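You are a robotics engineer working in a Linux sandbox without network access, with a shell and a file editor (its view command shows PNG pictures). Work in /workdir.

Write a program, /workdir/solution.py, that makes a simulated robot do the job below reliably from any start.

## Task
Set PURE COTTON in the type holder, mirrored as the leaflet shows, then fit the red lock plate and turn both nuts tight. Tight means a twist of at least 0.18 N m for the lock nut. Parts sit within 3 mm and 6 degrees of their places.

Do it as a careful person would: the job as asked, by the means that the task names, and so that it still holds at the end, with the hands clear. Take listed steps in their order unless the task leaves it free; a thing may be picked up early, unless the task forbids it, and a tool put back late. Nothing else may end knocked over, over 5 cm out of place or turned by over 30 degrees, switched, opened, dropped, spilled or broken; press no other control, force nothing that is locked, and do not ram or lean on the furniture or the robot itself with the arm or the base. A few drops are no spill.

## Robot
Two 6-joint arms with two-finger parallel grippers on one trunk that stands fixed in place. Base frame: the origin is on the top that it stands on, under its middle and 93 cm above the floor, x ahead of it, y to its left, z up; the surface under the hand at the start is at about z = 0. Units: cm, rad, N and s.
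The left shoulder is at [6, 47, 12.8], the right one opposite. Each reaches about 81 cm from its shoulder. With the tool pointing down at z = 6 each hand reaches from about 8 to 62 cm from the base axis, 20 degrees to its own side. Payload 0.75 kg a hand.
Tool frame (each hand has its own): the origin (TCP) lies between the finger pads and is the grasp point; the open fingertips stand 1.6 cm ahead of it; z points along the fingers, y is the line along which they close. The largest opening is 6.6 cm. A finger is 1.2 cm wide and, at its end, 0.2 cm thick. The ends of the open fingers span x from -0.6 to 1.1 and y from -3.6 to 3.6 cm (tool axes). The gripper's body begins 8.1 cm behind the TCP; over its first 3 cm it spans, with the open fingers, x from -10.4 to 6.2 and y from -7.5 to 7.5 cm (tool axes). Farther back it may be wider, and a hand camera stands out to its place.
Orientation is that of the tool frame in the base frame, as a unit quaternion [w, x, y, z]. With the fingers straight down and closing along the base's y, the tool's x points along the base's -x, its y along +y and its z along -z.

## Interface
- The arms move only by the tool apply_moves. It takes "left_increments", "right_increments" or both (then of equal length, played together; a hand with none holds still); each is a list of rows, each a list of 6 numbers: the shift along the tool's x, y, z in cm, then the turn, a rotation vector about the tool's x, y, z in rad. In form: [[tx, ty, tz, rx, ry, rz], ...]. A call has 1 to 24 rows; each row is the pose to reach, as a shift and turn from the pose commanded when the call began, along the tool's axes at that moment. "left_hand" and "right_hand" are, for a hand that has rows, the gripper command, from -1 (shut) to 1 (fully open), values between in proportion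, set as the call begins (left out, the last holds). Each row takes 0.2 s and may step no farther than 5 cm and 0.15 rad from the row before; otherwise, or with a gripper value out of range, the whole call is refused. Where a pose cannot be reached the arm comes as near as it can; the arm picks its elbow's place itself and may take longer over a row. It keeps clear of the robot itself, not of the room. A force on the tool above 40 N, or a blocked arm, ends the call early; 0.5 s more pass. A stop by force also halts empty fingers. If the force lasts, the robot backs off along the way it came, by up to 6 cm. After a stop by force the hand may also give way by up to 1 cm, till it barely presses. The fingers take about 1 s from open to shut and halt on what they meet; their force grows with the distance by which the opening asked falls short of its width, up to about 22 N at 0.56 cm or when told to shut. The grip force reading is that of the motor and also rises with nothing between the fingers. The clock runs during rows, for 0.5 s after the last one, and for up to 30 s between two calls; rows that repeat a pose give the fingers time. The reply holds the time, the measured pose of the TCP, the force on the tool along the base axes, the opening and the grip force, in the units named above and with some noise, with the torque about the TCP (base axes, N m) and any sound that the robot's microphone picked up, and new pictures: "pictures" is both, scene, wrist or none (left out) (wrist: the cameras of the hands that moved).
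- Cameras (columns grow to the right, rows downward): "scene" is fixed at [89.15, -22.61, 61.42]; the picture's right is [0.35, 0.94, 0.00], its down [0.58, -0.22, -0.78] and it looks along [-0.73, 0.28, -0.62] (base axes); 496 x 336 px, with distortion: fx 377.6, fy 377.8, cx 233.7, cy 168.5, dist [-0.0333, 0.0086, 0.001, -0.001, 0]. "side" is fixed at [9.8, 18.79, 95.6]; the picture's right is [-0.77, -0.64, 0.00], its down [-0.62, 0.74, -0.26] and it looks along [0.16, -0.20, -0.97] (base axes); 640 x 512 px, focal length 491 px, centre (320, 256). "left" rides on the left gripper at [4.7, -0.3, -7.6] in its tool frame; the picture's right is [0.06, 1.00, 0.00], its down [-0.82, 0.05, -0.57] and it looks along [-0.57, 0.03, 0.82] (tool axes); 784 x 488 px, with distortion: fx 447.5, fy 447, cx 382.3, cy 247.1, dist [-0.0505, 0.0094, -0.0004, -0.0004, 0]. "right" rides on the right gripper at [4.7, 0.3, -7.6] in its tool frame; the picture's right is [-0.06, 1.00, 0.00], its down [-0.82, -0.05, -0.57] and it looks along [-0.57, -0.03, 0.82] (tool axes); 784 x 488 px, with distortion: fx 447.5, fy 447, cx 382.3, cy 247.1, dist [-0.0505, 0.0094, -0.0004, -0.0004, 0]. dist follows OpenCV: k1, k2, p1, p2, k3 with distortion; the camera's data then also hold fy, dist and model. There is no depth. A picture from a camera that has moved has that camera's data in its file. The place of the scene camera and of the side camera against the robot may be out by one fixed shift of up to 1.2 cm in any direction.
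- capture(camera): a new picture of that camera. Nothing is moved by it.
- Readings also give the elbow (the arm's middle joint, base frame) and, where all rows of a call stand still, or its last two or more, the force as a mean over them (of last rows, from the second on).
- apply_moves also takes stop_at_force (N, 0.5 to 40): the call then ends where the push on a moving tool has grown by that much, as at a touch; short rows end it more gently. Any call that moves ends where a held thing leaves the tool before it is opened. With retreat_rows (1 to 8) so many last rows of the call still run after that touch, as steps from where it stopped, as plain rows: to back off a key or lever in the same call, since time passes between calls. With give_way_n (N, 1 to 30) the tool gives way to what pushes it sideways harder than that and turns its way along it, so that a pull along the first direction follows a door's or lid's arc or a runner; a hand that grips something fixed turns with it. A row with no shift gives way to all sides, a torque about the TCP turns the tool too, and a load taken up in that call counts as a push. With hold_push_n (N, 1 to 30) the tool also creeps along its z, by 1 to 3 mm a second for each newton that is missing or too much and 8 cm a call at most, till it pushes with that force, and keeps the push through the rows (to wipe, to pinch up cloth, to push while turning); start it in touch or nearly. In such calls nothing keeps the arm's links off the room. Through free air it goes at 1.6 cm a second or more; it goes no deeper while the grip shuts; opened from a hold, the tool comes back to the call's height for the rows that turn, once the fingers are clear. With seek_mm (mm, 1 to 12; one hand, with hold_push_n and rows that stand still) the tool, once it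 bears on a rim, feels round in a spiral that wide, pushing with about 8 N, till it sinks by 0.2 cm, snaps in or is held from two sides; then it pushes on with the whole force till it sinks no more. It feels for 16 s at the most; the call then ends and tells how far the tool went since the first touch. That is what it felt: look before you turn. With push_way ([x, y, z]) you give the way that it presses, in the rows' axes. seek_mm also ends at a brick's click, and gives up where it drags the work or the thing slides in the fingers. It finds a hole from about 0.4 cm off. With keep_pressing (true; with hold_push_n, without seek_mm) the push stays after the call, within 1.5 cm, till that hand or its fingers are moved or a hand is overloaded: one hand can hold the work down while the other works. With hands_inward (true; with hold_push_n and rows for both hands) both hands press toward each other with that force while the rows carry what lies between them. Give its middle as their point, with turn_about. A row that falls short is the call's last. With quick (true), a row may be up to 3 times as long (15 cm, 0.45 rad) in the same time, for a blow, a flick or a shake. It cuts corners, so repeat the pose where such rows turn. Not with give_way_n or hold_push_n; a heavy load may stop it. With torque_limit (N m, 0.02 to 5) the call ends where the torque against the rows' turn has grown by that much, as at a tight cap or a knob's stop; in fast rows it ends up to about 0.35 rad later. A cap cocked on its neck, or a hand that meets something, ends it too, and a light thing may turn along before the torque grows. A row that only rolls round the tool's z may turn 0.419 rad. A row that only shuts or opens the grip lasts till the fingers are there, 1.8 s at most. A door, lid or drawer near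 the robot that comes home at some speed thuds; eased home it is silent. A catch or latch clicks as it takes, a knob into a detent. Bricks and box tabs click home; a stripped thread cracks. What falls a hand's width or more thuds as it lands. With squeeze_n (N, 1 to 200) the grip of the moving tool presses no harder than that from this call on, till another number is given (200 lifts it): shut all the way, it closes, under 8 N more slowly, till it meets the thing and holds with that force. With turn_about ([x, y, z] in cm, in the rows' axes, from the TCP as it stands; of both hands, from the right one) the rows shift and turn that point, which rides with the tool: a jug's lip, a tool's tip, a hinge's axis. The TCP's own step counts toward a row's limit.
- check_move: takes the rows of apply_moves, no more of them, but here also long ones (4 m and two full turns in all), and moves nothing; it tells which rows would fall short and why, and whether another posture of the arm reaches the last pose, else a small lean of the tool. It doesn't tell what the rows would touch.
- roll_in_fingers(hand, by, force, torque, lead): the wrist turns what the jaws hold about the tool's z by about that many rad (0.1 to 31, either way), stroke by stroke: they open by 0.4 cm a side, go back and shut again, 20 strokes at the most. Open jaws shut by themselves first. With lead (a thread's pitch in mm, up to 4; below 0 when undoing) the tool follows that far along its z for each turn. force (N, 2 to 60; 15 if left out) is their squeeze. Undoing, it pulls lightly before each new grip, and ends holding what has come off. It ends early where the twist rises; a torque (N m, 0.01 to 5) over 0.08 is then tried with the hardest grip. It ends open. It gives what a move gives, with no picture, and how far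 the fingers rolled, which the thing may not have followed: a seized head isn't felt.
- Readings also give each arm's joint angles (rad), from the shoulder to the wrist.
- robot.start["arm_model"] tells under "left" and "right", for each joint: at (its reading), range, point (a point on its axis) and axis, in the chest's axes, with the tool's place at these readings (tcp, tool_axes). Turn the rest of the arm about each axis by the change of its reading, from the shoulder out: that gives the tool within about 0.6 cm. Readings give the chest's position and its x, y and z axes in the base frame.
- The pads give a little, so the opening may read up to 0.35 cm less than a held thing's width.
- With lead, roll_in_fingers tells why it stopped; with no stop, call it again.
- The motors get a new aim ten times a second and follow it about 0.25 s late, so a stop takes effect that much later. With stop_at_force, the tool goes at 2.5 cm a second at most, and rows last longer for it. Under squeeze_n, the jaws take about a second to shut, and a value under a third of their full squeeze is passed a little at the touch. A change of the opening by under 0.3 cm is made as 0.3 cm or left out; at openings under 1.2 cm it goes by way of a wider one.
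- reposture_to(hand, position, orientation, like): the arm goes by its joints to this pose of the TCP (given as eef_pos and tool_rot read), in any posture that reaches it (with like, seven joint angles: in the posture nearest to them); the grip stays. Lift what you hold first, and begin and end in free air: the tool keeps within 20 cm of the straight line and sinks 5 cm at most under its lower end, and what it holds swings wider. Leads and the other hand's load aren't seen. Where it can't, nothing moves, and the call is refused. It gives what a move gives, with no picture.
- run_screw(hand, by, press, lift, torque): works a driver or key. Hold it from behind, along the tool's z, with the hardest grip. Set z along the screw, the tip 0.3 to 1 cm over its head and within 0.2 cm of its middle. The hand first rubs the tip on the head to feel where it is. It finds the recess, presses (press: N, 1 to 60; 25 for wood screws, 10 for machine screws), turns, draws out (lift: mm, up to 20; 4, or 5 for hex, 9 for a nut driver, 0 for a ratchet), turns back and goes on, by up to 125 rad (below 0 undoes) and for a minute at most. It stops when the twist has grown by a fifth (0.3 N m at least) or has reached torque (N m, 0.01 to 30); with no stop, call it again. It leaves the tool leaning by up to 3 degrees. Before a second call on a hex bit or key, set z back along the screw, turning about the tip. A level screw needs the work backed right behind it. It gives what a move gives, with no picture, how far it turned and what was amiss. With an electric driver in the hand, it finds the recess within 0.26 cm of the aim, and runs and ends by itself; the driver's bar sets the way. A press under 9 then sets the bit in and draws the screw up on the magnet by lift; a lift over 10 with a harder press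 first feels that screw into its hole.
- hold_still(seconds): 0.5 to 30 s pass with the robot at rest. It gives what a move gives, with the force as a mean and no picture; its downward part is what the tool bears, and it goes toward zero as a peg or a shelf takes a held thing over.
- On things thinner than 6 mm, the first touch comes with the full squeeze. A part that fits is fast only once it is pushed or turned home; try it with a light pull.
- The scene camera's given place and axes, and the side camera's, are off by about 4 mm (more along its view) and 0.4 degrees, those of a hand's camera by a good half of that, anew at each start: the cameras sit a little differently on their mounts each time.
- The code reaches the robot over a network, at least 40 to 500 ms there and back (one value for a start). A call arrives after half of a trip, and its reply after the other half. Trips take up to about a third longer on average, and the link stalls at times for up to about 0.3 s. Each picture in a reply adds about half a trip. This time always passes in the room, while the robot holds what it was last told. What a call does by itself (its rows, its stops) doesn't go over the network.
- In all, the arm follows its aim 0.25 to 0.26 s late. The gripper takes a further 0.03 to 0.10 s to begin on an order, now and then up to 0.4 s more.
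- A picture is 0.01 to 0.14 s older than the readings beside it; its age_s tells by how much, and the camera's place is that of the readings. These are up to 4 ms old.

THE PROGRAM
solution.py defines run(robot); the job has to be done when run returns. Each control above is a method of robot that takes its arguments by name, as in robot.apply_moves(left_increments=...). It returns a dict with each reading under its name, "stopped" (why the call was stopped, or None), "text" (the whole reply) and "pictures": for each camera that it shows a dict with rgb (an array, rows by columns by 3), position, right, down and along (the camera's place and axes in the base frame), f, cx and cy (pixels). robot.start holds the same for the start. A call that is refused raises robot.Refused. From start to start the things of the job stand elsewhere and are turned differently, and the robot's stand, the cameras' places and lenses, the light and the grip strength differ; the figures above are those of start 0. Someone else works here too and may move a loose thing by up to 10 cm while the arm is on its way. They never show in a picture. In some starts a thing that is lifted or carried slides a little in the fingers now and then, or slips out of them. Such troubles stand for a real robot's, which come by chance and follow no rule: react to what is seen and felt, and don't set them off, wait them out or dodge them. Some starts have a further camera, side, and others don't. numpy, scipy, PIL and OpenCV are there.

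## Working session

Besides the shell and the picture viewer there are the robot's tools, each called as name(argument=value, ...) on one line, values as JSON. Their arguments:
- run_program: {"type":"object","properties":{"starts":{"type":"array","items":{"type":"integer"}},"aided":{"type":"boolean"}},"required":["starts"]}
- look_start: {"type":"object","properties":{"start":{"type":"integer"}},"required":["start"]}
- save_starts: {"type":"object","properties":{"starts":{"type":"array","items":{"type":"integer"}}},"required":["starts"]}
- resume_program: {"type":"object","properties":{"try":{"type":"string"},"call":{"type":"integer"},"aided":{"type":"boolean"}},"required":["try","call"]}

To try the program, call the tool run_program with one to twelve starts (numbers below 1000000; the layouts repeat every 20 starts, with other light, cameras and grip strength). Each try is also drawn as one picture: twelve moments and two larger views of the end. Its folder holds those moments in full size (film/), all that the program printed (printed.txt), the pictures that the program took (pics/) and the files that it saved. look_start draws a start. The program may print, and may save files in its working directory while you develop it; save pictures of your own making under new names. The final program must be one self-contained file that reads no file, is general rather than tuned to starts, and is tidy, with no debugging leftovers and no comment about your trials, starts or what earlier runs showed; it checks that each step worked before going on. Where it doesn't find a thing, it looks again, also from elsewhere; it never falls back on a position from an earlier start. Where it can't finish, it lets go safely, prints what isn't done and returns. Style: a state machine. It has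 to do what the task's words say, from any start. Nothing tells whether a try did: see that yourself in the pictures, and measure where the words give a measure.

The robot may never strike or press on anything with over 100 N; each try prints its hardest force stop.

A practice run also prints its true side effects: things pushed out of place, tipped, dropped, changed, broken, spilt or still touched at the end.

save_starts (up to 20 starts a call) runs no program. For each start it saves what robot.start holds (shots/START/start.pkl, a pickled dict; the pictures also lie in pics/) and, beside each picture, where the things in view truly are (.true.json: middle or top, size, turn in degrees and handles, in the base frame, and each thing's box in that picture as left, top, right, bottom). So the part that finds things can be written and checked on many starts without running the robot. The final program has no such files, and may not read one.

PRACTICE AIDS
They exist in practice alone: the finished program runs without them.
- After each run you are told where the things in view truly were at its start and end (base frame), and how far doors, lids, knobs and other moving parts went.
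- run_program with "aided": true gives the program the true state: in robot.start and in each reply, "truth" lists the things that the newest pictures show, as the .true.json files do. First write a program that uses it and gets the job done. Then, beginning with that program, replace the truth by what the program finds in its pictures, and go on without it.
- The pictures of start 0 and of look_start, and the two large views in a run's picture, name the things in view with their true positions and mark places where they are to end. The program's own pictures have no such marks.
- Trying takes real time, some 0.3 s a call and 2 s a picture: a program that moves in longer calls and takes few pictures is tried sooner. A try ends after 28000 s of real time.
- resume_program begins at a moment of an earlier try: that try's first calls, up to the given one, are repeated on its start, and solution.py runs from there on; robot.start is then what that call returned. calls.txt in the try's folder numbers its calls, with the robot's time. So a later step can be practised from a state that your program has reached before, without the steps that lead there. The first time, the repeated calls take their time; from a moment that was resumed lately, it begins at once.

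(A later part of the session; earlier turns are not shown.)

```bash
cd /workdir; cat src/f_bench.py src/b_shapes.py
```

```text
# ---------------------------------------------------------------- what lies where

class Place:
    """Where a part belongs, in the holder's frame, and the places that have to be filled before it.

    The part begins to be guided `entry` above its `spot` and is let go `depth` above it. `play` is how it
    may sit there, `tolerance` how far off it may be seen to be (shift and turn).
    """

    def __init__(self, kind, spot, after, entry, depth, play, tolerance):
        self.kind, self.spot, self.after, self.entry, self.depth = kind, spot, list(after), entry, depth
        self.play, self.tolerance = np.array(play), np.array(tolerance)
        self.filled = self.tight = False


def offset_from(holder, spot, T):
    """The shift and turn of a pose from a spot on the holder, in the holder's axes."""
    seen = inv(holder) @ T
    return np.r_[seen[:3, 3] - spot[:3, 3], rotvec(seen[:3, :3] @ spot[:3, :3].T)]


def list_places():
    types = []
    for names, side in ROWS:
        x, row = WALL_X, []
        for kind in map(TYPES.get, names):
            row.append(Place(kind, shift(x + kind.size[0] / 2, side * ROW_Y, FLOOR), row, RAIL - FLOOR, 0.05,
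                             (0.06, 0.04, 0.02, 0.003, 0.003, 0.025), (0.3, 0.2, 0.3, 0.1, 0.1, 0.1)))
            x += kind.size[0]
        types += row
    plate = Place(PLATE, shift(STUD_X - PLATE_HOLE_X, 0, FLOOR), types, STUD_TOP - FLOOR, 1.2,
                  (0.04, 0.04, 0.02, 0.003, 0.003, 0.01), (0.3, 0.3, 0.25, 0.06, 0.08, 0.08))
    top = FLOOR + PLATE.size[2]
    nuts = [Place(NUT, shift(STUD_X, side * STUD_Y, top), [plate], STUD_TOP - top, 0.7,
                  (0.04, 0.04, 0.3, 0.01, 0.01, 0), (0.3, 0.3, 1., 0.15, 0.15, 7)) for side in (1, -1)]
    return types + [plate] + nuts


class Terrain:
    """Heights of everything on the table, for keeping the hand clear of it."""
    CELL, LOW, COUNT = 0.25, np.array([-20., -70.]), np.array([440, 560])

    def __init__(self, mat, solids):
        spots = np.stack(np.meshgrid(*(low + self.CELL * np.arange(count) for low, count in zip(self.LOW, self.COUNT)), [0.]), -1)[:, :, 0]
        far, right = np.moveaxis(apply(inv(mat), spots)[..., :2] * (1, -1) - MAT_SIZE / 2, -1, 0)
        paper = apply(inv(mat @ flat_pose(7.4, 24.6, 0, 11 * DEG)), spots)[..., :2].min(-1)
        self.height = np.float32(np.maximum.reduce([
            MAT_TOP * (beyond_mat(mat, spots) < 0),
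            np.clip(2 * (far - 3.6), 0, 40),                    # the leaflet
            11.7 * (paper > 0),                                 # the stack of paper
            3.6 * (right > 4.8), 6.6 * (right > 6.4),           # the tools beside the mat
            6 * (norm(spots) < 5), 99 * (norm(spots) < 2.5)]))  # the robot's trunk
        for points in solids:
            mask = np.zeros(self.height.shape, np.uint8)
            cv2.fillConvexPoly(mask, cv2.convexHull(np.int32(np.round((points[:, :2] - self.LOW) / self.CELL * 16))), 1, cv2.LINE_8, 4)
            np.maximum(self.height, mask * np.float32(points[:, 2].max()), out=self.height)
        self._widened = {}

    def over(self, points, margin):
        """How high points are over the highest thing within a margin of them."""
        if margin not in self._widened:
            size = 2 * int(margin / self.CELL) + 1
            self._widened[margin] = cv2.dilate(self.height, cv2.getStructuringElement(cv2.MORPH_ELLIPSE, (size, size)))
        at = np.clip(np.round((points[..., :2] - self.LOW) / self.CELL), 0, self.COUNT - 1).astype(int)
        return points[..., 2] - self._widened[margin][at[..., 1], at[..., 0]]

    def hand_fits(self, tools, gaps, fingers=FINGER_POINTS):
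        """Whether the hand has room at these poses, to work between things."""
        fingers = np.vstack([points for gap in gaps for points in on_fingers(fingers, gap)])
        return (self.over(carry(tools, BODY_POINTS), 1).min(-1) > 0.8) & (self.over(carry(tools, fingers), 0.25).min(-1) > 0.1)

    def headroom(self, tools, gap, load=None):
        """How high the hand and its load pass over things."""
        points = np.vstack([BODY_POINTS, *on_fingers(FINGER_POINTS, gap)] + ([load.hull] if load else []))
        return self.over(carry(tools, points), 1.5).min(-1)


class Bench:
    """The mat, the holder with its places, and the loose parts."""

    def __init__(self, mat, calibration):
        self.mat, self.calibration = mat, calibration
        self.places, self.parts, self.foreign = list_places(), [], []
        self.holder_known = False

    @property
    def holder(self):
        return self.calibration.holder()

    def set_parts(self, holder=None):
        holder = self.holder if holder is None else holder
        return [Part(place.kind, holder @ place.spot) for place in self.places if place.filled]

    def open_places(self):
        return [place for place in self.places if not place.filled and all(other.filled for other in place.after)]

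    def unfill(self, place, part):
        """Count a place's part, and those that come after it, as loose parts that lie on the holder."""
        for other in self.places:
            if other.filled and place in other.after and other.kind is not NUT:
                other.filled = False
                self.add(Part(other.kind, self.holder @ other.spot))
        place.filled = False
        self.add(part)

    def place_of(self, part):
        """The open place in which a part sits already, if there is one."""
        for place in self.open_places():
            for turn in place.kind.turns * (place.kind is part.kind):
                if (abs(offset_from(self.holder, place.spot @ turn, part.pose)) < place.tolerance).all():
                    return place

    def on_holder(self, part):
        return box_distance(apply(inv(self.holder), part.centre)[:2], -HOLDER_SIZE / 2, HOLDER_SIZE / 2) < 0.6

    def outward(self, point):
        """The direction in which a point lies from the mat, or from its middle if it is well on it."""
        own = apply(inv(self.mat), point)[:2]
        beyond = own - np.clip(own, 2 - MAT_SIZE / 2, MAT_SIZE / 2 - 2)
        return self.mat[:3, :2] @ unit(beyond if beyond.any() else own)

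    def add(self, part):
        """Take in a part in the stead of whatever was thought to lie there; any good picture overrules it."""
        part.distance = np.inf
        self.parts = [other for other in self.parts if norm(other.centre - part.centre) > 1.3] + [part]

    def doubt(self, part):
        part.kind, part.sure = PLATE if part.kind is PLATE else BLOCK, False

    def forget(self):
        """Let new pictures overrule all that is known of the loose parts."""
        self.parts = [part for part in self.parts if part.sure]
        for part in self.parts:
            part.distance = np.inf

    def terrain(self, without=None):
        solids = [part.hull for part in self.parts + self.foreign + self.set_parts() if part is not without]
        if self.holder_known:
            studs = [((STUD_X - 0.4, y - 0.4, 0), (STUD_X + 0.4, y + 0.4, STUD_TOP)) for y in (STUD_Y, -STUD_Y)]
            solids += [apply(self.holder, corners(*box)) for box in HOLDER.boxes + studs]
        return Terrain(self.mat, solids)

    def observe(self, view):
        """Bring the list of loose parts up to date with a picture."""
        known = self.set_parts()
        seen = find_parts(view, self.mat, known)
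        free = uncovered(view, known) & view.clear
        for part in seen:
            if self.on_holder(part):
                self.doubt(part)

        def same(old, new):
            return apart(view, old, new) < 1.7

        seen = [new for new in seen if new.sure or not any(same(old, new) for old in self.foreign)]
        for old in list(self.parts):
            matches = [new for new in seen if same(old, new)]
            if any(new.sure > old.sure or (new.sure == old.sure and new.distance < old.distance + 2) for new in matches):
                self.parts.remove(old)
            elif matches:
                seen = [new for new in seen if new not in matches]
            elif view.sees(view.project(old.hull)).all():
                shadow = view.shadow(old.hull)
                if free[shadow].all() and (view.brass | view.red)[shadow].mean() < 0.1:
                    self.parts.remove(old)
        self.parts += seen

    def confirm(self, view, expected):
        """The part that was expected, with its pose as a close picture has it; None if it isn't there."""
        part = min(self.parts, key=lambda part: norm(part.centre - expected.centre), default=None)
        if part is None or part.kind is not expected.kind or not part.sure or norm(part.centre - expected.centre) > 2:
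            return None
        up = abs(part.pose[2, :3])
        spread = np.r_[0.4 - 0.2 * up, 0.01 + 0.1 * up * (part.kind is not NUT) + 0.05 * (up.max() < 0.99)]
        cover = [Body(HOLDER, self.holder)] + [Body(other.kind.shape, other.pose) for other in self.parts + self.set_parts() if other is not part]
        flat_nut = part.kind is NUT and up[2] > 0.99
        body = searched_flat_nut(view, part.centre, spread, 24, cover) if flat_nut else searched(view, part, spread, 24, cover)
        if body.score < 0.45:
            self.doubt(part)
            return None
        part.pose = body.pose
        return part


# ---------------------------------------------------------------- the parts and the hand

class Shape:
    """Edge points with their directions, solid boxes that hide them, and upright round posts."""

    def __init__(self, lines=(), boxes=(), rings=(), posts=(), cover=None, spacing=0.25):
        self.boxes, self.posts = list(boxes), list(posts)
        self.cover = self.boxes if cover is None else cover
        points, tangents = [np.zeros((0, 3))], [np.zeros((0, 3))]
        for a, b in lines:
            a, b = np.array(a, float), np.array(b, float)
            count = max(1, int(round(norm(b - a) / spacing)))
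            points.append(a + np.outer((np.arange(count) + 0.7) / (count + 0.4), b - a))
            tangents.append(np.tile(unit(b - a), (count, 1)))
        for centre, radius, count in rings:
            angles = np.arange(count) * 2 * np.pi / count
            points.append(centre + radius * np.c_[np.cos(angles), np.sin(angles), 0 * angles])
            tangents.append(np.c_[-np.sin(angles), np.cos(angles), 0 * angles])
        self.points, self.tangents = np.vstack(points), np.vstack(tangents)

    def outline(self, eye):
        points, tangents = [self.points], [self.tangents]
        for x, y, radius, low, high in self.posts:
            to_eye = (eye - (x, y, 0)) * (1, 1, 0)
            if norm(to_eye) > 1.3 * radius:
                angle = np.arccos(radius / norm(to_eye))
                for side in (-1, 1):
                    foot = (x, y, 0) + rot(Z * side * angle) @ unit(to_eye) * radius
                    points.append(foot + np.outer(np.linspace(low, high, 6), Z))
                    tangents.append(np.tile(Z, (6, 1)))
        return np.vstack(points), np.vstack(tangents)


def box_lines(low, high):
    points = corners(low, high)
    return [(a, b) for a, b in itertools.combinations(points, 2) if (a != b).sum() == 1]


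def holder_shape(whole, wall=1.96, wall_back=-8.8, outer=4.49):
    """The holder with all its edges, or only with the crosswise ones, which tell its ends apart."""
    length, width = HOLDER_SIZE / 2
    lines = [((x, -outer, wall), (x, outer, wall)) for x in (wall_back, WALL_X)]
    lines += [((RAIL_END, -1.06, z), (RAIL_END, 1.06, z)) for z in (FLOOR, RAIL)]
    boxes = [((-length, -width, 0), (length, width, FLOOR)), ((wall_back, -outer, 0), (WALL_X, outer, wall)),
             ((WALL_X, -1.06, 0), (RAIL_END, 1.06, RAIL)),
             ((WALL_X, 3.45, 0), (RAIL_END, outer, RAIL)), ((WALL_X, -outer, 0), (RAIL_END, -3.45, RAIL))]
    for s in (1, -1):
        lines += [((s * length, -width, z), (s * length, width, z)) for z in (0, FLOOR)]
        lines += [((-length, s * width, z), (length, s * width, z)) for z in (0, FLOOR)]
        lines += [((WALL_X, s * y, z), (RAIL_END, s * y, z))
                  for y, z in ((outer, RAIL), (3.455, RAIL), (1.06, RAIL), (3.41, FLOOR), (1.1, FLOOR))]
        lines += [((RAIL_END, s * y, FLOOR), (RAIL_END, s * y, RAIL)) for y in (3.45, 1.06)]
        lines += [((RAIL_END, s * 3.45, z), (RAIL_END, s * outer, z)) for z in (FLOOR, RAIL)]
        lines += [((WALL_X, s * 1.1, FLOOR), (WALL_X, s * 3.41, FLOOR))]
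    lines = [(a, b) for a, b in lines if whole or a[0] == b[0]]
    return Shape(lines, boxes, posts=[(STUD_X, s * STUD_Y, 0.285, FLOOR + 0.5, 2.9) for s in (1, -1)], spacing=0.35)


def arc(x, y, half_width, half_height, first, last):
    angles = np.linspace(first, last, 25) * DEG
    return list(zip(x + half_width * np.cos(angles), y + half_height * np.sin(angles)))


def glyph_picture(strokes, per_cm):
    """A type's face, 3 cm square with y running down the rows: 1 on the raised strokes, 0 elsewhere."""
    picture = np.zeros((300, 300), np.uint8)
    for line in strokes:
        line = np.array(line, float)
        side = unit(np.gradient(line, axis=0))[:, ::-1] * (0.145, -0.145)
        for quad in np.stack([line[:-1] + side[:-1], line[1:] + side[1:], line[1:] - side[1:], line[:-1] - side[:-1]], 1):
            cv2.fillConvexPoly(picture, np.int32(np.round(quad * 1600 + 149.5 * 16)), 1, cv2.LINE_8, 4)
    picture[:60] = picture[240:] = 0
    return cv2.resize(picture.astype(np.float32), (3 * per_cm,) * 2, interpolation=cv2.INTER_AREA)


class Kind:
    """What is known about one sort of part. Its frame lies in the middle of its foot.

    It looks the same after a turn by `period`, and nearly so after one by any of `alike` degrees. The
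    fingers may close along any of `closings`, but only along the first `fitting` of them to put it in its
    place; their tips go `depth` beyond its middle.
    """

    def __init__(self, name, size, shape, hull, closings, fitting=1, depth=0., period=2 * np.pi, alike=()):
        self.name, self.size, self.shape, self.hull = name, np.array(size), shape, hull
        self.closings, self.fitting, self.depth, self.period = closings, fitting, depth, period
        self.middle = self.size * (0, 0, 0.5)
        self.turns = [pose(rot(Z * angle)) for angle in np.arange(0, 2 * np.pi - 0.01, period)]
        self.alike = [pose(rot(Z * angle * DEG)) for angle in alike]


def block_kind(size):
    """A type whose face has not been seen."""
    low, high = np.multiply(size, (-0.5, -0.5, 0)), np.multiply(size, (0.5, 0.5, 1))
    return Kind('type', size, Shape(box_lines(low, high), [(low, high)], spacing=0.2), corners(low, high), [X, Y, Z], 0)


def type_kind(name, width, strokes, period=2 * np.pi, alike=()):
    low, high = (-width / 2, -TYPE_BODY / 2, 0), (width / 2, TYPE_BODY / 2, TYPE_SHOULDER)
    lines, hull = box_lines(low, high), [corners(low, high)]
    for contour in cv2.findContours(glyph_picture(strokes, 100).astype(np.uint8), cv2.RETR_LIST, cv2.CHAIN_APPROX_NONE)[0]:
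        points = (cv2.approxPolyDP(contour, 1.5, True)[:, 0] - 149.5) / 100
        points = np.c_[points, np.full(len(points), TYPE_HEIGHT)]
        lines += [(a, b) for a, b in zip(points, np.roll(points, 1, 0)) if norm(a - b) > 0.1]
        hull.append(points)
    shape = Shape(lines, [(low, high)], spacing=0.2)
    kind = Kind(name, (width, TYPE_BODY, TYPE_HEIGHT), shape, np.vstack(hull), [Y, X, Z], period=period, alike=alike)
    kind.glyph = glyph_picture(strokes, 40)
    return kind


def plate_kind(half_width=2.45, half_length=4.5, height=0.9, pad=2.75):
    box = (-half_width, -half_length, 0), (half_width, half_length, height)
    lines = box_lines(*box) + [((-pad, s * 1.25, 0.85), (-pad, s * 3.25, 0.85)) for s in (1, -1)]
    holes = [((PLATE_HOLE_X, s * STUD_Y, height), 0.36, 16) for s in (1, -1)]
    size = 2 * half_width, 2 * half_length, height
    return Kind('lock plate', size, Shape(lines, [box], holes), corners(*box), [X], depth=0.1, alike=[180])


def nut_kind(collar, radius=1.24, height=1.3, collar_height=0.33):
    """A knurled nut that stands on a narrower collar."""
    body, foot = ([((-x, -y, low), (x, y, height)) for x, y in arc(0, 0, r - 0.04, r - 0.04, 0, 90)[2::4]]
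                  for r, low in ((radius, collar_height), (collar, 0)))
    rings = [(Z * z, r, count) for z, r, count in ((height, 0.37, 16), (height, radius - 0.03, 40), (collar_height, radius, 40),
                                                   (collar_height - 0.02, collar, 28), (0, collar, 28), (0, 0.37, 16))]
    shape = Shape([], body + foot[1::3], rings, [(0, 0, radius, collar_height + 0.1, height - 0.25)], body)
    hull = np.array([(x, y, z) for r, z in ((collar, 0), (radius, collar_height), (radius, height - 0.04)) for x, y in arc(0, 0, r, r, 0, 360)])
    closings = [rot(Z * angle * DEG) @ X for angle in range(0, 180, 20)]
    return Kind('lock nut', (2.5, 2.5, height), shape, hull, closings, len(closings), 0.25, 30 * DEG)


MAT_TOP, MAT_SIZE = 1.12, np.array([33., 46.])
TYPE_BODY, TYPE_SHOULDER, TYPE_HEIGHT, PLATE_HOLE_X, COLLAR_RADIUS = 2.2, 2.12, 2.3, 0.9, 0.89

# The holder's x runs from its end wall to its studs; heights count from its underside.
FLOOR, RAIL, WALL_X, RAIL_END, ROW_Y = 1.0, 1.9, -8.0, 3.32, 2.257
STUD_X, STUD_Y, STUD_TOP = 7.16, 2.81, 3.1
HOLDER_SIZE = np.array([17.76, 9.2])
HOLDER, HOLDER_ENDS = holder_shape(True), holder_shape(False)
PLATE, NUT, BLOCK = plate_kind(), nut_kind(COLLAR_RADIUS), block_kind((2.05, 2.05, 2.15))
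NUT_COLLAR = Shape(rings=[(0 * Z, COLLAR_RADIUS, 28)])

# The mirrored glyphs, as the middle lines of their strokes.
TYPES = {kind.name: kind for kind in [
    type_kind('diamond', 2.1, [[(-0.355 + d, 0.36 + d), (0.355 + d, -0.36 + d)] for d in (-0.255, -0.085, 0.085, 0.255)], np.pi, [90]),
    type_kind('E', 1.6, [[(0.5, -0.9), (0.5, 0.9)], [(-0.65, 0.75), (0.5, 0.75)], [(-0.52, 0), (0.5, 0)],
                         [(-0.65, -0.75), (0.5, -0.75)]]),
    type_kind('R', 1.8, [[(0.6, -0.9), (0.6, 0.9)], [(0.6, 0.75)] + arc(-0.22, 0.365, 0.385, 0.385, 90, 270) + [(0.6, -0.02)],
                         [(0.03, -0.05), (-0.68, -1.0)]]),
    type_kind('U', 2.0, [[(-0.69, 0.9)] + arc(0, -0.15, 0.69, 0.6, 180, 360) + [(0.69, 0.9)]]),
    type_kind('P', 1.7, [[(0.55, -0.9), (0.55, 0.9)], [(0.55, 0.75)] + arc(-0.13, 0.33, 0.42, 0.42, 90, 270) + [(0.55, -0.09)]]),
    type_kind('N', 1.9, [[(-0.65, -0.9), (-0.65, 0.9)], [(0.65, -0.9), (0.65, 0.9)], [(-0.63, -0.87), (0.63, 0.87)]], np.pi),
    type_kind('O', 2.0, [arc(0, 0, 0.73, 0.75, -10, 190), arc(0, 0, 0.73, 0.75, 170, 370)], np.pi, range(15, 180, 15)),
    type_kind('T', 1.7, [[(-0.7, 0.75), (0.7, 0.75)], [(0, -0.9), (0, 0.75)]]),
    type_kind('C', 1.8, [arc(-0.06, 0, 0.69, 0.75, -135, 135)])]}

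# Each row from the holder's end wall toward the studs, and the side of the holder that it is on.
ROWS = [(['diamond', 'E', 'R', 'U', 'P', 'diamond'], 1), (list('NOTTOC'), -1)]

# In the tool frame. A finger's y is counted outward from its pad.
TIP = np.array([0.3, 0, 1.62])
CAMERA_MOUNT = {'left': twist_to_pose([4.7, -0.3, -7.6, -0.4902, -0.4608, 1.4595]),
                'right': twist_to_pose([4.7, 0.3, -7.6, -0.4685, -0.4977, 1.5744])}
FINGER_EDGES = np.array([[(0.88, 0.31, 1.38), (1.42, 1.43, -1.3)], [(0.55, 0, 1.63), (-0.05, 0, 1.57)],
                         [(-0.34, 0.04, 1.05), (-2.12, 0.52, -4)]])
FINGER_SOLIDS = [np.array([(0.85, 0, 1.65), (0.85, 0.25, 1.6), (-0.22, 0, 1.6), (1.88, 2.35, -3.5), (1.9, 0.25, -3.5),
                           (-2.3, 0.55, -4.6), (-2.3, 3, -4.6), (1.5, 0.4, -5.5)]),
                 corners((0, 0.7, -6), (2.2, 3.7, -4.05))]
# Points on the fingers, and on the side of the hand's body that faces the work.
FINGER_POINTS = np.array([np.add(tip, t * np.subtract(root, tip)) for t in (0, 0.1, 0.22, 0.4, 0.6, 0.8, 1) for tip, root in [
    ((0.85, 0, 1.62), (1.9, 0.25, -3.5)), ((0.85, 0.25, 1.62), (1.9, 2.35, -3.5)),
    ((-0.25, 0, 1.62), (-2.1, 0.5, -3.5)), ((-0.25, 0.25, 1.62), (-2.1, 2.5, -3.5))]])
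BODY_POINTS = np.vstack([grid((-2.2, 0, 2.2), (-5.5, -2.8, 2.8, 5.5), [-4.2]), grid((-2, 2), np.linspace(-7.5, 7.5, 7), [-7.1]),
                         grid((4.4, 6.4), (-1.5, 1.5), [-7]), grid((-10.4,), (-2.5, 0, 2.5), (-9.5, -13)),
                         grid((-7.6,), (-2.5, 0, 2.5), [-8.7]), grid((-4.8,), (-2.5, 0, 2.5), [-7.9]),
                         grid((-4, 4), (-4, 4), (-12, -20))])


def on_fingers(points, gap):
    """Points of one finger as they stand on both at this opening."""
    return [(np.asarray(points) + (0, gap / 2, 0)) * (1, side, 1) for side in (1, -1)]
```

```bash
cd /workdir; cat src/c_vision.py; cat dev/t55.py dev/t57.py; cat dev/hooks.py
```

```text
# ---------------------------------------------------------------- pictures and edge fitting

class View:
    """One undistorted picture. `pose` is the camera's (axes: right, down, along) in the base frame."""

    def __init__(self, picture):
        self.K = np.array([[picture['f'], 0, picture['cx']], [0, picture.get('fy', picture['f']), picture['cy']], [0, 0, 1.]])
        self.focal = np.array([self.K[0, 0], self.K[1, 1]])
        self.rgb = cv2.undistort(np.ascontiguousarray(picture['rgb']), self.K, np.array(picture.get('dist', np.zeros(5)), float))
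        self.size = np.array(self.rgb.shape[1::-1])
        u, _, vt = np.linalg.svd(np.c_[picture['right'], picture['down'], picture['along']])
        self.pose = pose(u @ vt, picture['position'])
        self.tone = np.sqrt(self.rgb.astype(np.float32) + 12)
        self.clear = np.zeros(self.rgb.shape[:2], bool)
        self.clear[4:-4, 4:-4] = True
        self._strength = None
        self.sort_colours()

    def sort_colours(self):
        """Masks of the green mat, of brass and of the red plate; the mat sets the white balance.

        `warm` also takes in brass that glints, but the table too.
        """
        r, g, b = cv2.split(cv2.GaussianBlur(self.rgb.astype(np.float32), (0, 0), 0.8) + 4)
        green = (g > 1.1 * r) & (g > 1.03 * b)
        if green.sum() > 2000:
            r, b = r * 0.72 / np.median(r[green] / g[green]), b * 0.78 / np.median(b[green] / g[green])
        self.grey = (r + g + b) / 3
        self.green = (g > 1.19 * r) & (g > 1.08 * b)
        self.red = (r > 1.9 * g) & (r > 1.9 * b)
        self.warm = (r > 1.16 * b + 2) & (r > 0.87 * g) & (g > 0.58 * r)
        self.brass = self.warm & (b < 0.77 * g - 5)

    def pixels(self, in_camera):
        return in_camera[..., :2] / np.maximum(in_camera[..., 2:], 0.3) * self.focal + self.K[:2, 2]

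    def project(self, points):
        return self.pixels(apply(inv(self.pose), points))

    def on_plane(self, pixels, z):
        rays = (np.atleast_2d(pixels) - self.K[:2, 2]) / self.focal
        rays = np.c_[rays, np.ones(len(rays))] @ self.pose[:3, :3].T
        return self.pose[:3, 3] + rays * ((z - self.pose[2, 3]) / np.minimum(rays[:, 2:], -1e-3))

    def ground(self, z):
        """For each pixel, the point that it shows on the level z."""
        pixels = np.stack(np.meshgrid(*map(np.arange, self.size)), -1)
        return self.on_plane(pixels.reshape(-1, 2), z).reshape(*self.clear.shape, 3)

    def sample(self, image, pixels):
        grid = np.asarray(pixels, np.float32).reshape(-1, pixels.shape[-2], 2)
        out = cv2.remap(image, grid, None, cv2.INTER_LINEAR, borderMode=cv2.BORDER_REPLICATE)
        return out.reshape(pixels.shape[:-1] + image.shape[2:])

    def sees(self, pixels):
        at = np.clip(np.round(pixels), 0, self.size - 1).astype(int)
        return self.clear[at[..., 1], at[..., 0]]

    def scale(self, point):
        """Pixels per cm at a point."""
        return self.focal[0] / max(apply(inv(self.pose), point)[2], 1)

    def shadow(self, points, margin=0):
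        """The part of the picture that a convex thing with these corners fills, widened by some pixels."""
        mask = np.zeros(self.clear.shape, np.uint8)
        hull = cv2.convexHull(np.round(np.clip(self.project(points), -5000, 5000)).astype(np.int32))
        cv2.fillConvexPoly(mask, hull, 1)
        if margin >= 1:
            cv2.polylines(mask, [hull], True, 1, 2 * int(margin))
        return mask > 0

    def rectify(self, image, T, xs, ys):
        """The image as it lies on the xy plane of T (rows go with y), and where that plane is in sight."""
        pixels = self.project(apply(T, np.stack(np.meshgrid(xs, ys, [0.]), -1)[:, :, 0]))
        return self.sample(image.astype(np.float32), pixels), self.sees(pixels)

    def edge_maps(self):
        """Half-size maps of how much like an edge each spot is, for eight directions of the edge's normal."""
        if self._strength is None:
            small = cv2.pyrDown(self.tone)
            gx, gy = cv2.Sobel(small, cv2.CV_32F, 1, 0) / 8, cv2.Sobel(small, cv2.CV_32F, 0, 1) / 8
            maps = []
            for angle in np.arange(8) * np.pi / 8:
                c, s = np.float32(np.cos(angle)), np.float32(np.sin(angle))
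                g = np.maximum(norm(gx * c + gy * s) - 0.7 * norm(gy * c - gx * s), 0)
                maps.append(cv2.GaussianBlur(cv2.dilate(g / (g + 0.35), np.ones((2, 2))), (0, 0), 1.2))
            self._strength = np.array(maps)
        return self._strength

    def find_edges(self, pixels, normals, reach):
        """Offset along each normal to the likeliest edge within reach, and that edge's strength."""
        steps = np.arange(-reach - 1.5, reach + 1.51, 0.5)
        line = pixels[:, None] + steps[:, None] * normals[:, None]
        side = np.c_[-normals[:, 1], normals[:, 0]][:, None]
        profile = sum(self.sample(self.tone, line + k * side) for k in (-1.5, 0, 1.5)) / 3
        slope = norm(profile[:, 4:] - profile[:, :-4])
        steps = steps[3:-3]
        before, here, after = slope[:, :-2], slope[:, 1:-1], slope[:, 2:]
        peaks = here * ((here >= after) & (here > before))
        best = (np.sqrt(peaks) * np.exp(-0.5 * (steps / (0.8 * reach)) ** 2)).argmax(1)
        at = np.arange(len(best)), best
        fine = 0.25 * (before[at] - after[at]) / np.minimum(before[at] - 2 * here[at] + after[at], -1e-6)
        return steps[best] + np.clip(fine, -0.5, 0.5), peaks[at]


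class Body:
    """A shape at a pose, with how far (shift and turn along its own axes) a fit may move it.

    The pose is in the base frame, or in the camera's frame if the body is held.
    """

    def __init__(self, shape, T, spread=None, held=False):
        self.shape, self.pose, self.held = shape, T.copy(), held
        self.spread = np.maximum(np.zeros(6) if spread is None else spread, 1e-5)
        self.score, self.count, self.error = 0., 0, np.zeros(6)

    def in_camera(self, camera):
        return self.pose if self.held else inv(camera) @ self.pose


def blocked(eye, points, boxes):
    rays = points - eye
    rays = np.where(abs(rays) < 1e-9, 1e-9, rays)
    out = np.zeros(len(points), bool)
    for low, high in boxes:
        a, b = (np.add(low, 0.015) - eye) / rays, (np.subtract(high, 0.015) - eye) / rays
        out |= np.maximum(np.minimum(a, b).max(1), 0) < np.minimum(np.maximum(a, b).min(1), 1)
    return out


def visible_edges(view, camera, body, others):
    """The body's edge points that the camera can see: own coordinates, pixels and picture normals."""
    T = body.in_camera(camera)
    eye = inv(T)[:3, 3]
    points, tangents = body.shape.outline(eye)
    seen = apply(T, points)
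    pixels = view.pixels(seen)
    along = view.pixels(seen + 0.01 * tangents @ T[:3, :3].T) - pixels
    good = (seen[:, 2] > 2) & view.sees(pixels) & (norm(along) * seen[:, 2] > 0.002 * view.focal[0])
    good &= ~blocked(eye, points, body.shape.boxes)
    for other in others:
        if other is not body and good.any():
            back = inv(other.in_camera(camera))
            good[good] = ~blocked(back[:3, 3], apply(back, seen[good]), other.shape.cover)
    along = unit(along[good])
    return points[good], pixels[good], np.c_[along[:, 1], -along[:, 0]]


def fit(view, bodies, reaches=(6, 4, 3, 2), cover=(), doubt=None, start=None):
    """Move the bodies so that their edges lie on the picture's; sets each one's pose, score and error.

    With `doubt`, the covariance of the view's pose, the camera moves too, beginning at `start`.
    Returns the camera's pose and the information matrix of that pose which the picture gave.
    """
    camera = view.pose if start is None else start
    prior = np.diag(np.concatenate([np.full(6, 1e-5)] + [b.spread for b in bodies]) ** -2.)
    if doubt is not None:
        prior[:6, :6] = np.linalg.inv(doubt)
    moved = np.r_[pose_to_twist(inv(view.pose) @ camera), np.zeros(6 * len(bodies))]
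    info = np.zeros_like(prior)
    everything = list(bodies) + list(cover)
    for reach in reaches:
        matches = []
        for body in bodies:
            points, pixels, normals = visible_edges(view, camera, body, everything)
            body.count = len(points)
            offset, strength = view.find_edges(pixels, normals, reach) if len(points) else (np.zeros(0), np.zeros(0))
            weight = np.clip((strength - 0.2) / 0.5, 0, 1)
            matches.append((points, pixels + offset[:, None] * normals, normals, weight))
        for _ in range(3):
            info[:] = 0
            pull = np.zeros(len(prior))
            for k, (body, (points, targets, normals, weight)) in enumerate(zip(bodies, matches)):
                T = body.in_camera(camera)
                seen = apply(T, points)
                miss = ((view.pixels(seen) - targets) * normals).sum(1)
                slope = normals * view.focal / seen[:, 2:]
                slope = np.c_[slope, -(slope * seen[:, :2]).sum(1) / seen[:, 2]]
                own = slope @ T[:3, :3]
                J = np.c_[-slope, -np.cross(seen, slope), own, np.cross(points, own)]
                if body.held:
                    J[:, :6] = 0
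                scale = max(0.6, reach / 4)
                w = weight / (1 + (miss / scale) ** 2) / (3 * scale) ** 2
                at = np.r_[:6, 6 * k + 6:6 * k + 12]
                info[np.ix_(at, at)] += J.T @ (J * w[:, None])
                pull[at] += J.T @ (w * miss)
                body.score = float((weight * np.exp(-0.5 * (miss / 1.1) ** 2)).sum() / max(len(points), 8))
            step = -np.linalg.solve(info + prior, pull + prior @ moved)
            moved += step
            camera = camera @ twist_to_pose(step[:6])
            for k, body in enumerate(bodies):
                body.pose = body.pose @ twist_to_pose(step[6 * k + 6:6 * k + 12])
    covariance = np.linalg.inv(info + prior)
    for k, body in enumerate(bodies):
        body.error = np.sqrt(np.diag(covariance))[6 * k + 6:6 * k + 12]
    return camera, np.linalg.inv(covariance[:6, :6]) - prior[:6, :6]


def best_shifts(view, pixels, normals, reach, rolls=(0,), keep=3):
    """The rolls (about the picture's centre) and shifts that put most of these edge points on edges."""
    maps = view.edge_maps()
    steps = np.arange(-(reach // 3), reach // 3 + 1) * 3.
    grid = np.stack(np.meshgrid(steps, steps), -1).reshape(-1, 2)
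    found = []
    for roll in rolls:
        turn = rot(Z * roll)[:2, :2]
        bins = np.round((np.arctan2(normals[:, 1], normals[:, 0]) + roll) / (np.pi / 8)).astype(int) % 8
        moved = (pixels - view.K[:2, 2]) @ turn.T + view.K[:2, 2] + grid[:, None]
        at = np.clip(np.round(moved / 2), 0, np.array(maps.shape[:0:-1]) - 1).astype(int)
        score = np.where(view.sees(moved), maps[bins, at[..., 1], at[..., 0]], 0.15).mean(1)
        table = score.reshape(len(steps), -1).astype(np.float32)
        for i in np.flatnonzero(table == cv2.dilate(table, np.ones((3, 3)))):
            found.append((score[i], roll, grid[i]))
    return sorted(found, key=lambda f: -f[0])[:keep]


def camera_guesses(view, bodies, reach, rolls=(0,), keep=3, cover=()):
    """Camera poses, turned a little from the view's, under which the bodies' edges meet the picture's."""
    edges = [visible_edges(view, view.pose, body, list(bodies) + list(cover)) for body in bodies]
    pixels, normals = np.vstack([e[1] for e in edges]), np.vstack([e[2] for e in edges])
    if len(pixels) < 8:
        return [view.pose]
    every = max(1, len(pixels) // 200)
    middle = pixels.mean(0) - view.K[:2, 2]
    out = []
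    for _, roll, by in best_shifts(view, pixels[::every], normals[::every], reach, rolls, keep):
        rolled = rot(Z * roll)[:2, :2] @ middle
        turn = turn_between(unit(np.r_[rolled / view.focal, 1]), unit(np.r_[(rolled + by) / view.focal, 1]))
        out.append(view.pose @ pose((turn @ rot(Z * roll)).T))
    return out


from t54 import *
# replay all recorded holder matches, compare with what was recorded
for run in sorted(glob.glob('/workdir/runs/'+sys.argv[1])):
    D=rundata(run.split('/')[-1]); out=[]; n=0
    for i,d in enumerate(D):
        if 'seen_holder' in d and d['state'] not in('find_holder',) and (d['state']=='calibrate' or i%2):
            s,v,cover=setup(d); cal=d['state']=='calibrate'
            if not cal: s.calibration.loosen_holder(.2)
            m=s.match_holder(v,cover,cal); e=pose_to_twist(inv(d['seen_holder'])@m.holder); n+=1
            if norm(e[:3])>.2: out.append(f"#{i}{d['state'][:5]} {e[:3]} {m.score:.2f}")
    print(run[-3:],n,' | '.join(out))
import re,glob,numpy as np
for f in sorted(glob.glob('/workdir/runs/03[14]*/log.txt')):
    L=open(f).read().split('\n'); last=max(i for i,l in enumerate(L) if l.startswith('check_holder'))
    P=[(re.search(r'place (.*?) \d',l).group(1)[:2],list(map(float,re.search(r'\[(.*?)\]',l).group(1).split()))) for l in L[last:] if 'place ' in l and 'off' in l]
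    R=[float(re.search(r'\[(.*?)\]',l).group(1).split()[0]) for l in L if 'place ' in l and 'off' in l and 'lock' not in l]
    print(f.split('/')[-2],' '.join(f'{n}{o[0]:+.2f}' for n,o in P),'| max ever',max(R),'yaw',max(abs(o[5]) for n,o in P))


# ===== dev hooks =====
import pickle, time, traceback, builtins
LOGFILE = open('log.txt', 'w', buffering=1)
def print(*a, **k):
    builtins.print(*a, file=LOGFILE)
    if a and isinstance(a[0], str) and (': ' in a[0][:24] or a[0].startswith(('The ', 'the '))) and not a[0].startswith(' '): builtins.print(f'[{now():.0f}]', *[str(x)[:150] for x in a])
np.set_printoptions(precision=2, suppress=True, linewidth=200)
LOG = {'views': [], 'job': None, 'truth': None, 'state': ''}
def tw(T): return pose_to_twist(T) * [1, 1, 1, 57.3, 57.3, 57.3]
def now(): return LOG['job'].link.reading.get('time', 0)
def hook(cls, name, after=None, before=None):
    f = getattr(cls, name) if cls else globals()[name]
    def g(*a, **k):
        if before: before(*a, **k)
        r = f(*a, **k)
        if after: after(r, *a, **k)
        return r
    g.__name__ = name
    if cls: setattr(cls, name, g)
    else: globals()[name] = g
def desc(p): return f"{p.kind.name if p.sure else '?' + p.kind.name}@{p.centre}y{yaw_of(p.pose) / DEG:.0f}t{tilt_of(p.pose) / DEG:.0f}"
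def _look(v, arm):
    j = LOG['job']; v.index = len(LOG['views'])
    LOG['views'].append(dict(jpg=cv2.imencode('.webp', v.rgb, [cv2.IMWRITE_WEBP_QUALITY, 97])[1], K=v.K, pose=v.pose, clear=np.packbits(v.clear), side=arm.side, gap=arm.gap, tool=arm.tool, mount=arm.mount(),
        q=arm.angles, state=LOG['state'], time=now(), load=arm.load and (arm.load.kind.name, arm.load.pose.copy()), mat=j.bench.mat, holder=j.bench.holder,
        cal=(j.calibration.mean.copy(), j.calibration.covariance.copy()), truth=LOG['truth'], places=[(p.kind.name, p.spot.copy(), p.filled) for p in j.bench.places], parts=[(p.kind.name, p.pose.copy(), p.sure) for p in j.bench.parts]))
    print(f'   look #{v.index} {arm.side} t={now():.0f}')
hook(Arm, 'look', _look)
def _match(r, s, view, cover=(), by_ends=False):
    H = r.holder; LOG['views'][view.index]['seen_holder'] = H
    t = next((t for t in LOG['truth'] or [] if 'holder' in t['name']), None)
    print(f'      holder {r.score:.2f} off {tw(inv(s.calibration.holder()) @ H)} at {H[:2, 3]} {yaw_of(H) / DEG:.1f}', f"true {t['centre'][:2]} {t['yaw']}" if t else '')
hook(Skills, 'match_holder', _match)
def _place(r, s, view, holder, place): print(f'      place {place.kind.name} {r[0].score:.2f} n{r[0].count} off {r[1] * [1, 1, 1, 57.3, 57.3, 57.3]}')
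hook(Skills, 'see_place', _place)
def _nudge(r, a, target, *x, **k):
    H = LOG['job'].bench.holder[:3, :3]
    print(f'         nudge miss {H.T @ (apply(a.tool, TIP) - apply(target, TIP))} {"trim" * bool(norm((target - LOG["before"])[:3] @ (0, 0, -a.kinematics.hand, 1)) < 1e-4)} F {np.round(H.T @ a.read("contact_force"))} t={now():.0f}')
hook(Arm, 'nudge', _nudge, lambda a, *x, **k: LOG.update(before=a.tool))
hook(Skills, 'steer', lambda r, s, t, w, *x: print(f'        steer {r}'))
hook(Arm, 'roll', lambda r, a, by, *x, **k: print(f'         roll {by:.2f} -> {r and r[:17]} q5 {a.joints[5]:.2f} twist {a.twist:.2f} gap {a.gap} z {a.tool[2, 3]:.2f} t={now():.0f}'))
hook(Arm, 'grip', lambda r, a, o, *x, **k: o == 0 and print(f'         shut gap {a.gap} gf {a.read("grip_force")}'))
hook(Bench, 'confirm', lambda r, b, v, e: print('      confirm', r and desc(r)))
hook(None, 'searched', lambda r, v, p, *a: print(f'      searched {r.score:.2f} n{r.count} moved {tw(inv(p.pose) @ r.pose)}'))
LOG['moves'] = []
def _play(r, a, poses, opening=None, **k):
    LOG['moves'].append(dict(side=a.side, state=LOG['state'], t=now(), rows=a.kinematics.inverse(np.array(poses))[0], cmd=a.joints, q=a.angles, raw=a.read('joint angles') if f'{a.side}_joint angles' in a.link.reading else None, F=a.read('contact_force'), load=bool(a.load), stopped=r))
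hook(Arm, 'play', _play)
def _capture(f):
    def g(**k):
        r = f(**k); LOG['truth'] = r.get('truth'); return r
    return g
class Spy:
    def __init__(s, r): s.r = r; s.capture = _capture(r.capture)
    def __getattr__(s, n): return getattr(s.r, n)
def _load(b, s, view):
    LOG['views'][view.index]['seen_load'] = s.arm.load.pose.copy()
    print(f'      load {b.score:.2f} n{b.count} vs plan {tw(inv(s.plan.grip.hold) @ s.arm.mount() @ b.pose)} gap {s.arm.gap}')
hook(Skills, 'see_load', _load)
def _call(r, s, name, **k):
    extra = [l for l in r['text'].split('\n') if not l.startswith(('left_', 'right_', 'chest', 'time', 'taken')) and 'joints allow' not in l and 'torque grew' not in l]
    if extra: print('      reply:', extra)
hook(Link, 'call', _call)
hook(None, 'read_block', lambda r, *a: print('      read_block', desc(r[0]), r[0].kind.size, r[0].pose[:3, 2], r[1]))
hook(None, 'identify', lambda r, *a: print(f'      identify {r[0]:.2f}', r[1] and desc(r[1])))
def _state(name):
    def before(s, **k):
        LOG['state'] = name
        if name != 'choose': print(f'{name} t={now():.0f} cpu={time.process_time() - LOG["cpu"]:.0f} {s.arm.side}')
        if name in ('approach',): p = s.plan; print(f'   {p.grip.arm.side} {desc(p.grip.part)} -> {"place" if p.place else "aside " + str(p.spot[:3, 3]) + " tilt %.0f" % (tilt_of(p.spot) / DEG)} tooltilt {angle_between((p.grip.part.pose @ p.grip.tool)[:3, 2], -Z) / DEG:.0f} open {p.grip.opening:.1f} cost {p.cost:.1f}')
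        if name == 'inspect': print('  ', desc(s.doubtful))
    def after(r, s, **k):
        if name == 'survey' and s.unseen is None: print('   mat', s.bench.mat[:2, 3], yaw_of(s.bench.mat) / DEG, 'parts', len(s.bench.parts)); [print('     ', desc(p)) for p in s.bench.parts]
    hook(Job, name, after, before)
for n in ('find_holder', 'calibrate', 'survey', 'choose', 'inspect', 'approach', 'go_down', 'push', 'pick', 'put_aside', 'set_part', 'release', 'check_holder', 'reach_nut', 'run_nut_down', 'tighten_nut', 'recover', 'finish', 'choose_for_load', 'begin_survey'):
    if hasattr(Job, n): _state(n)
def run(robot):
    LOG['cpu'] = time.process_time()
    LOG['job'] = job = Job(Spy(robot))
    try: job.run()
    except Exception: print('ERROR: ' + traceback.format_exc()[-140:]); print(' ' + traceback.format_exc())
    finally: pickle.dump(LOG['views'], open('views.pkl', 'wb')); pickle.dump(LOG['moves'], open('moves.pkl', 'wb'))
```

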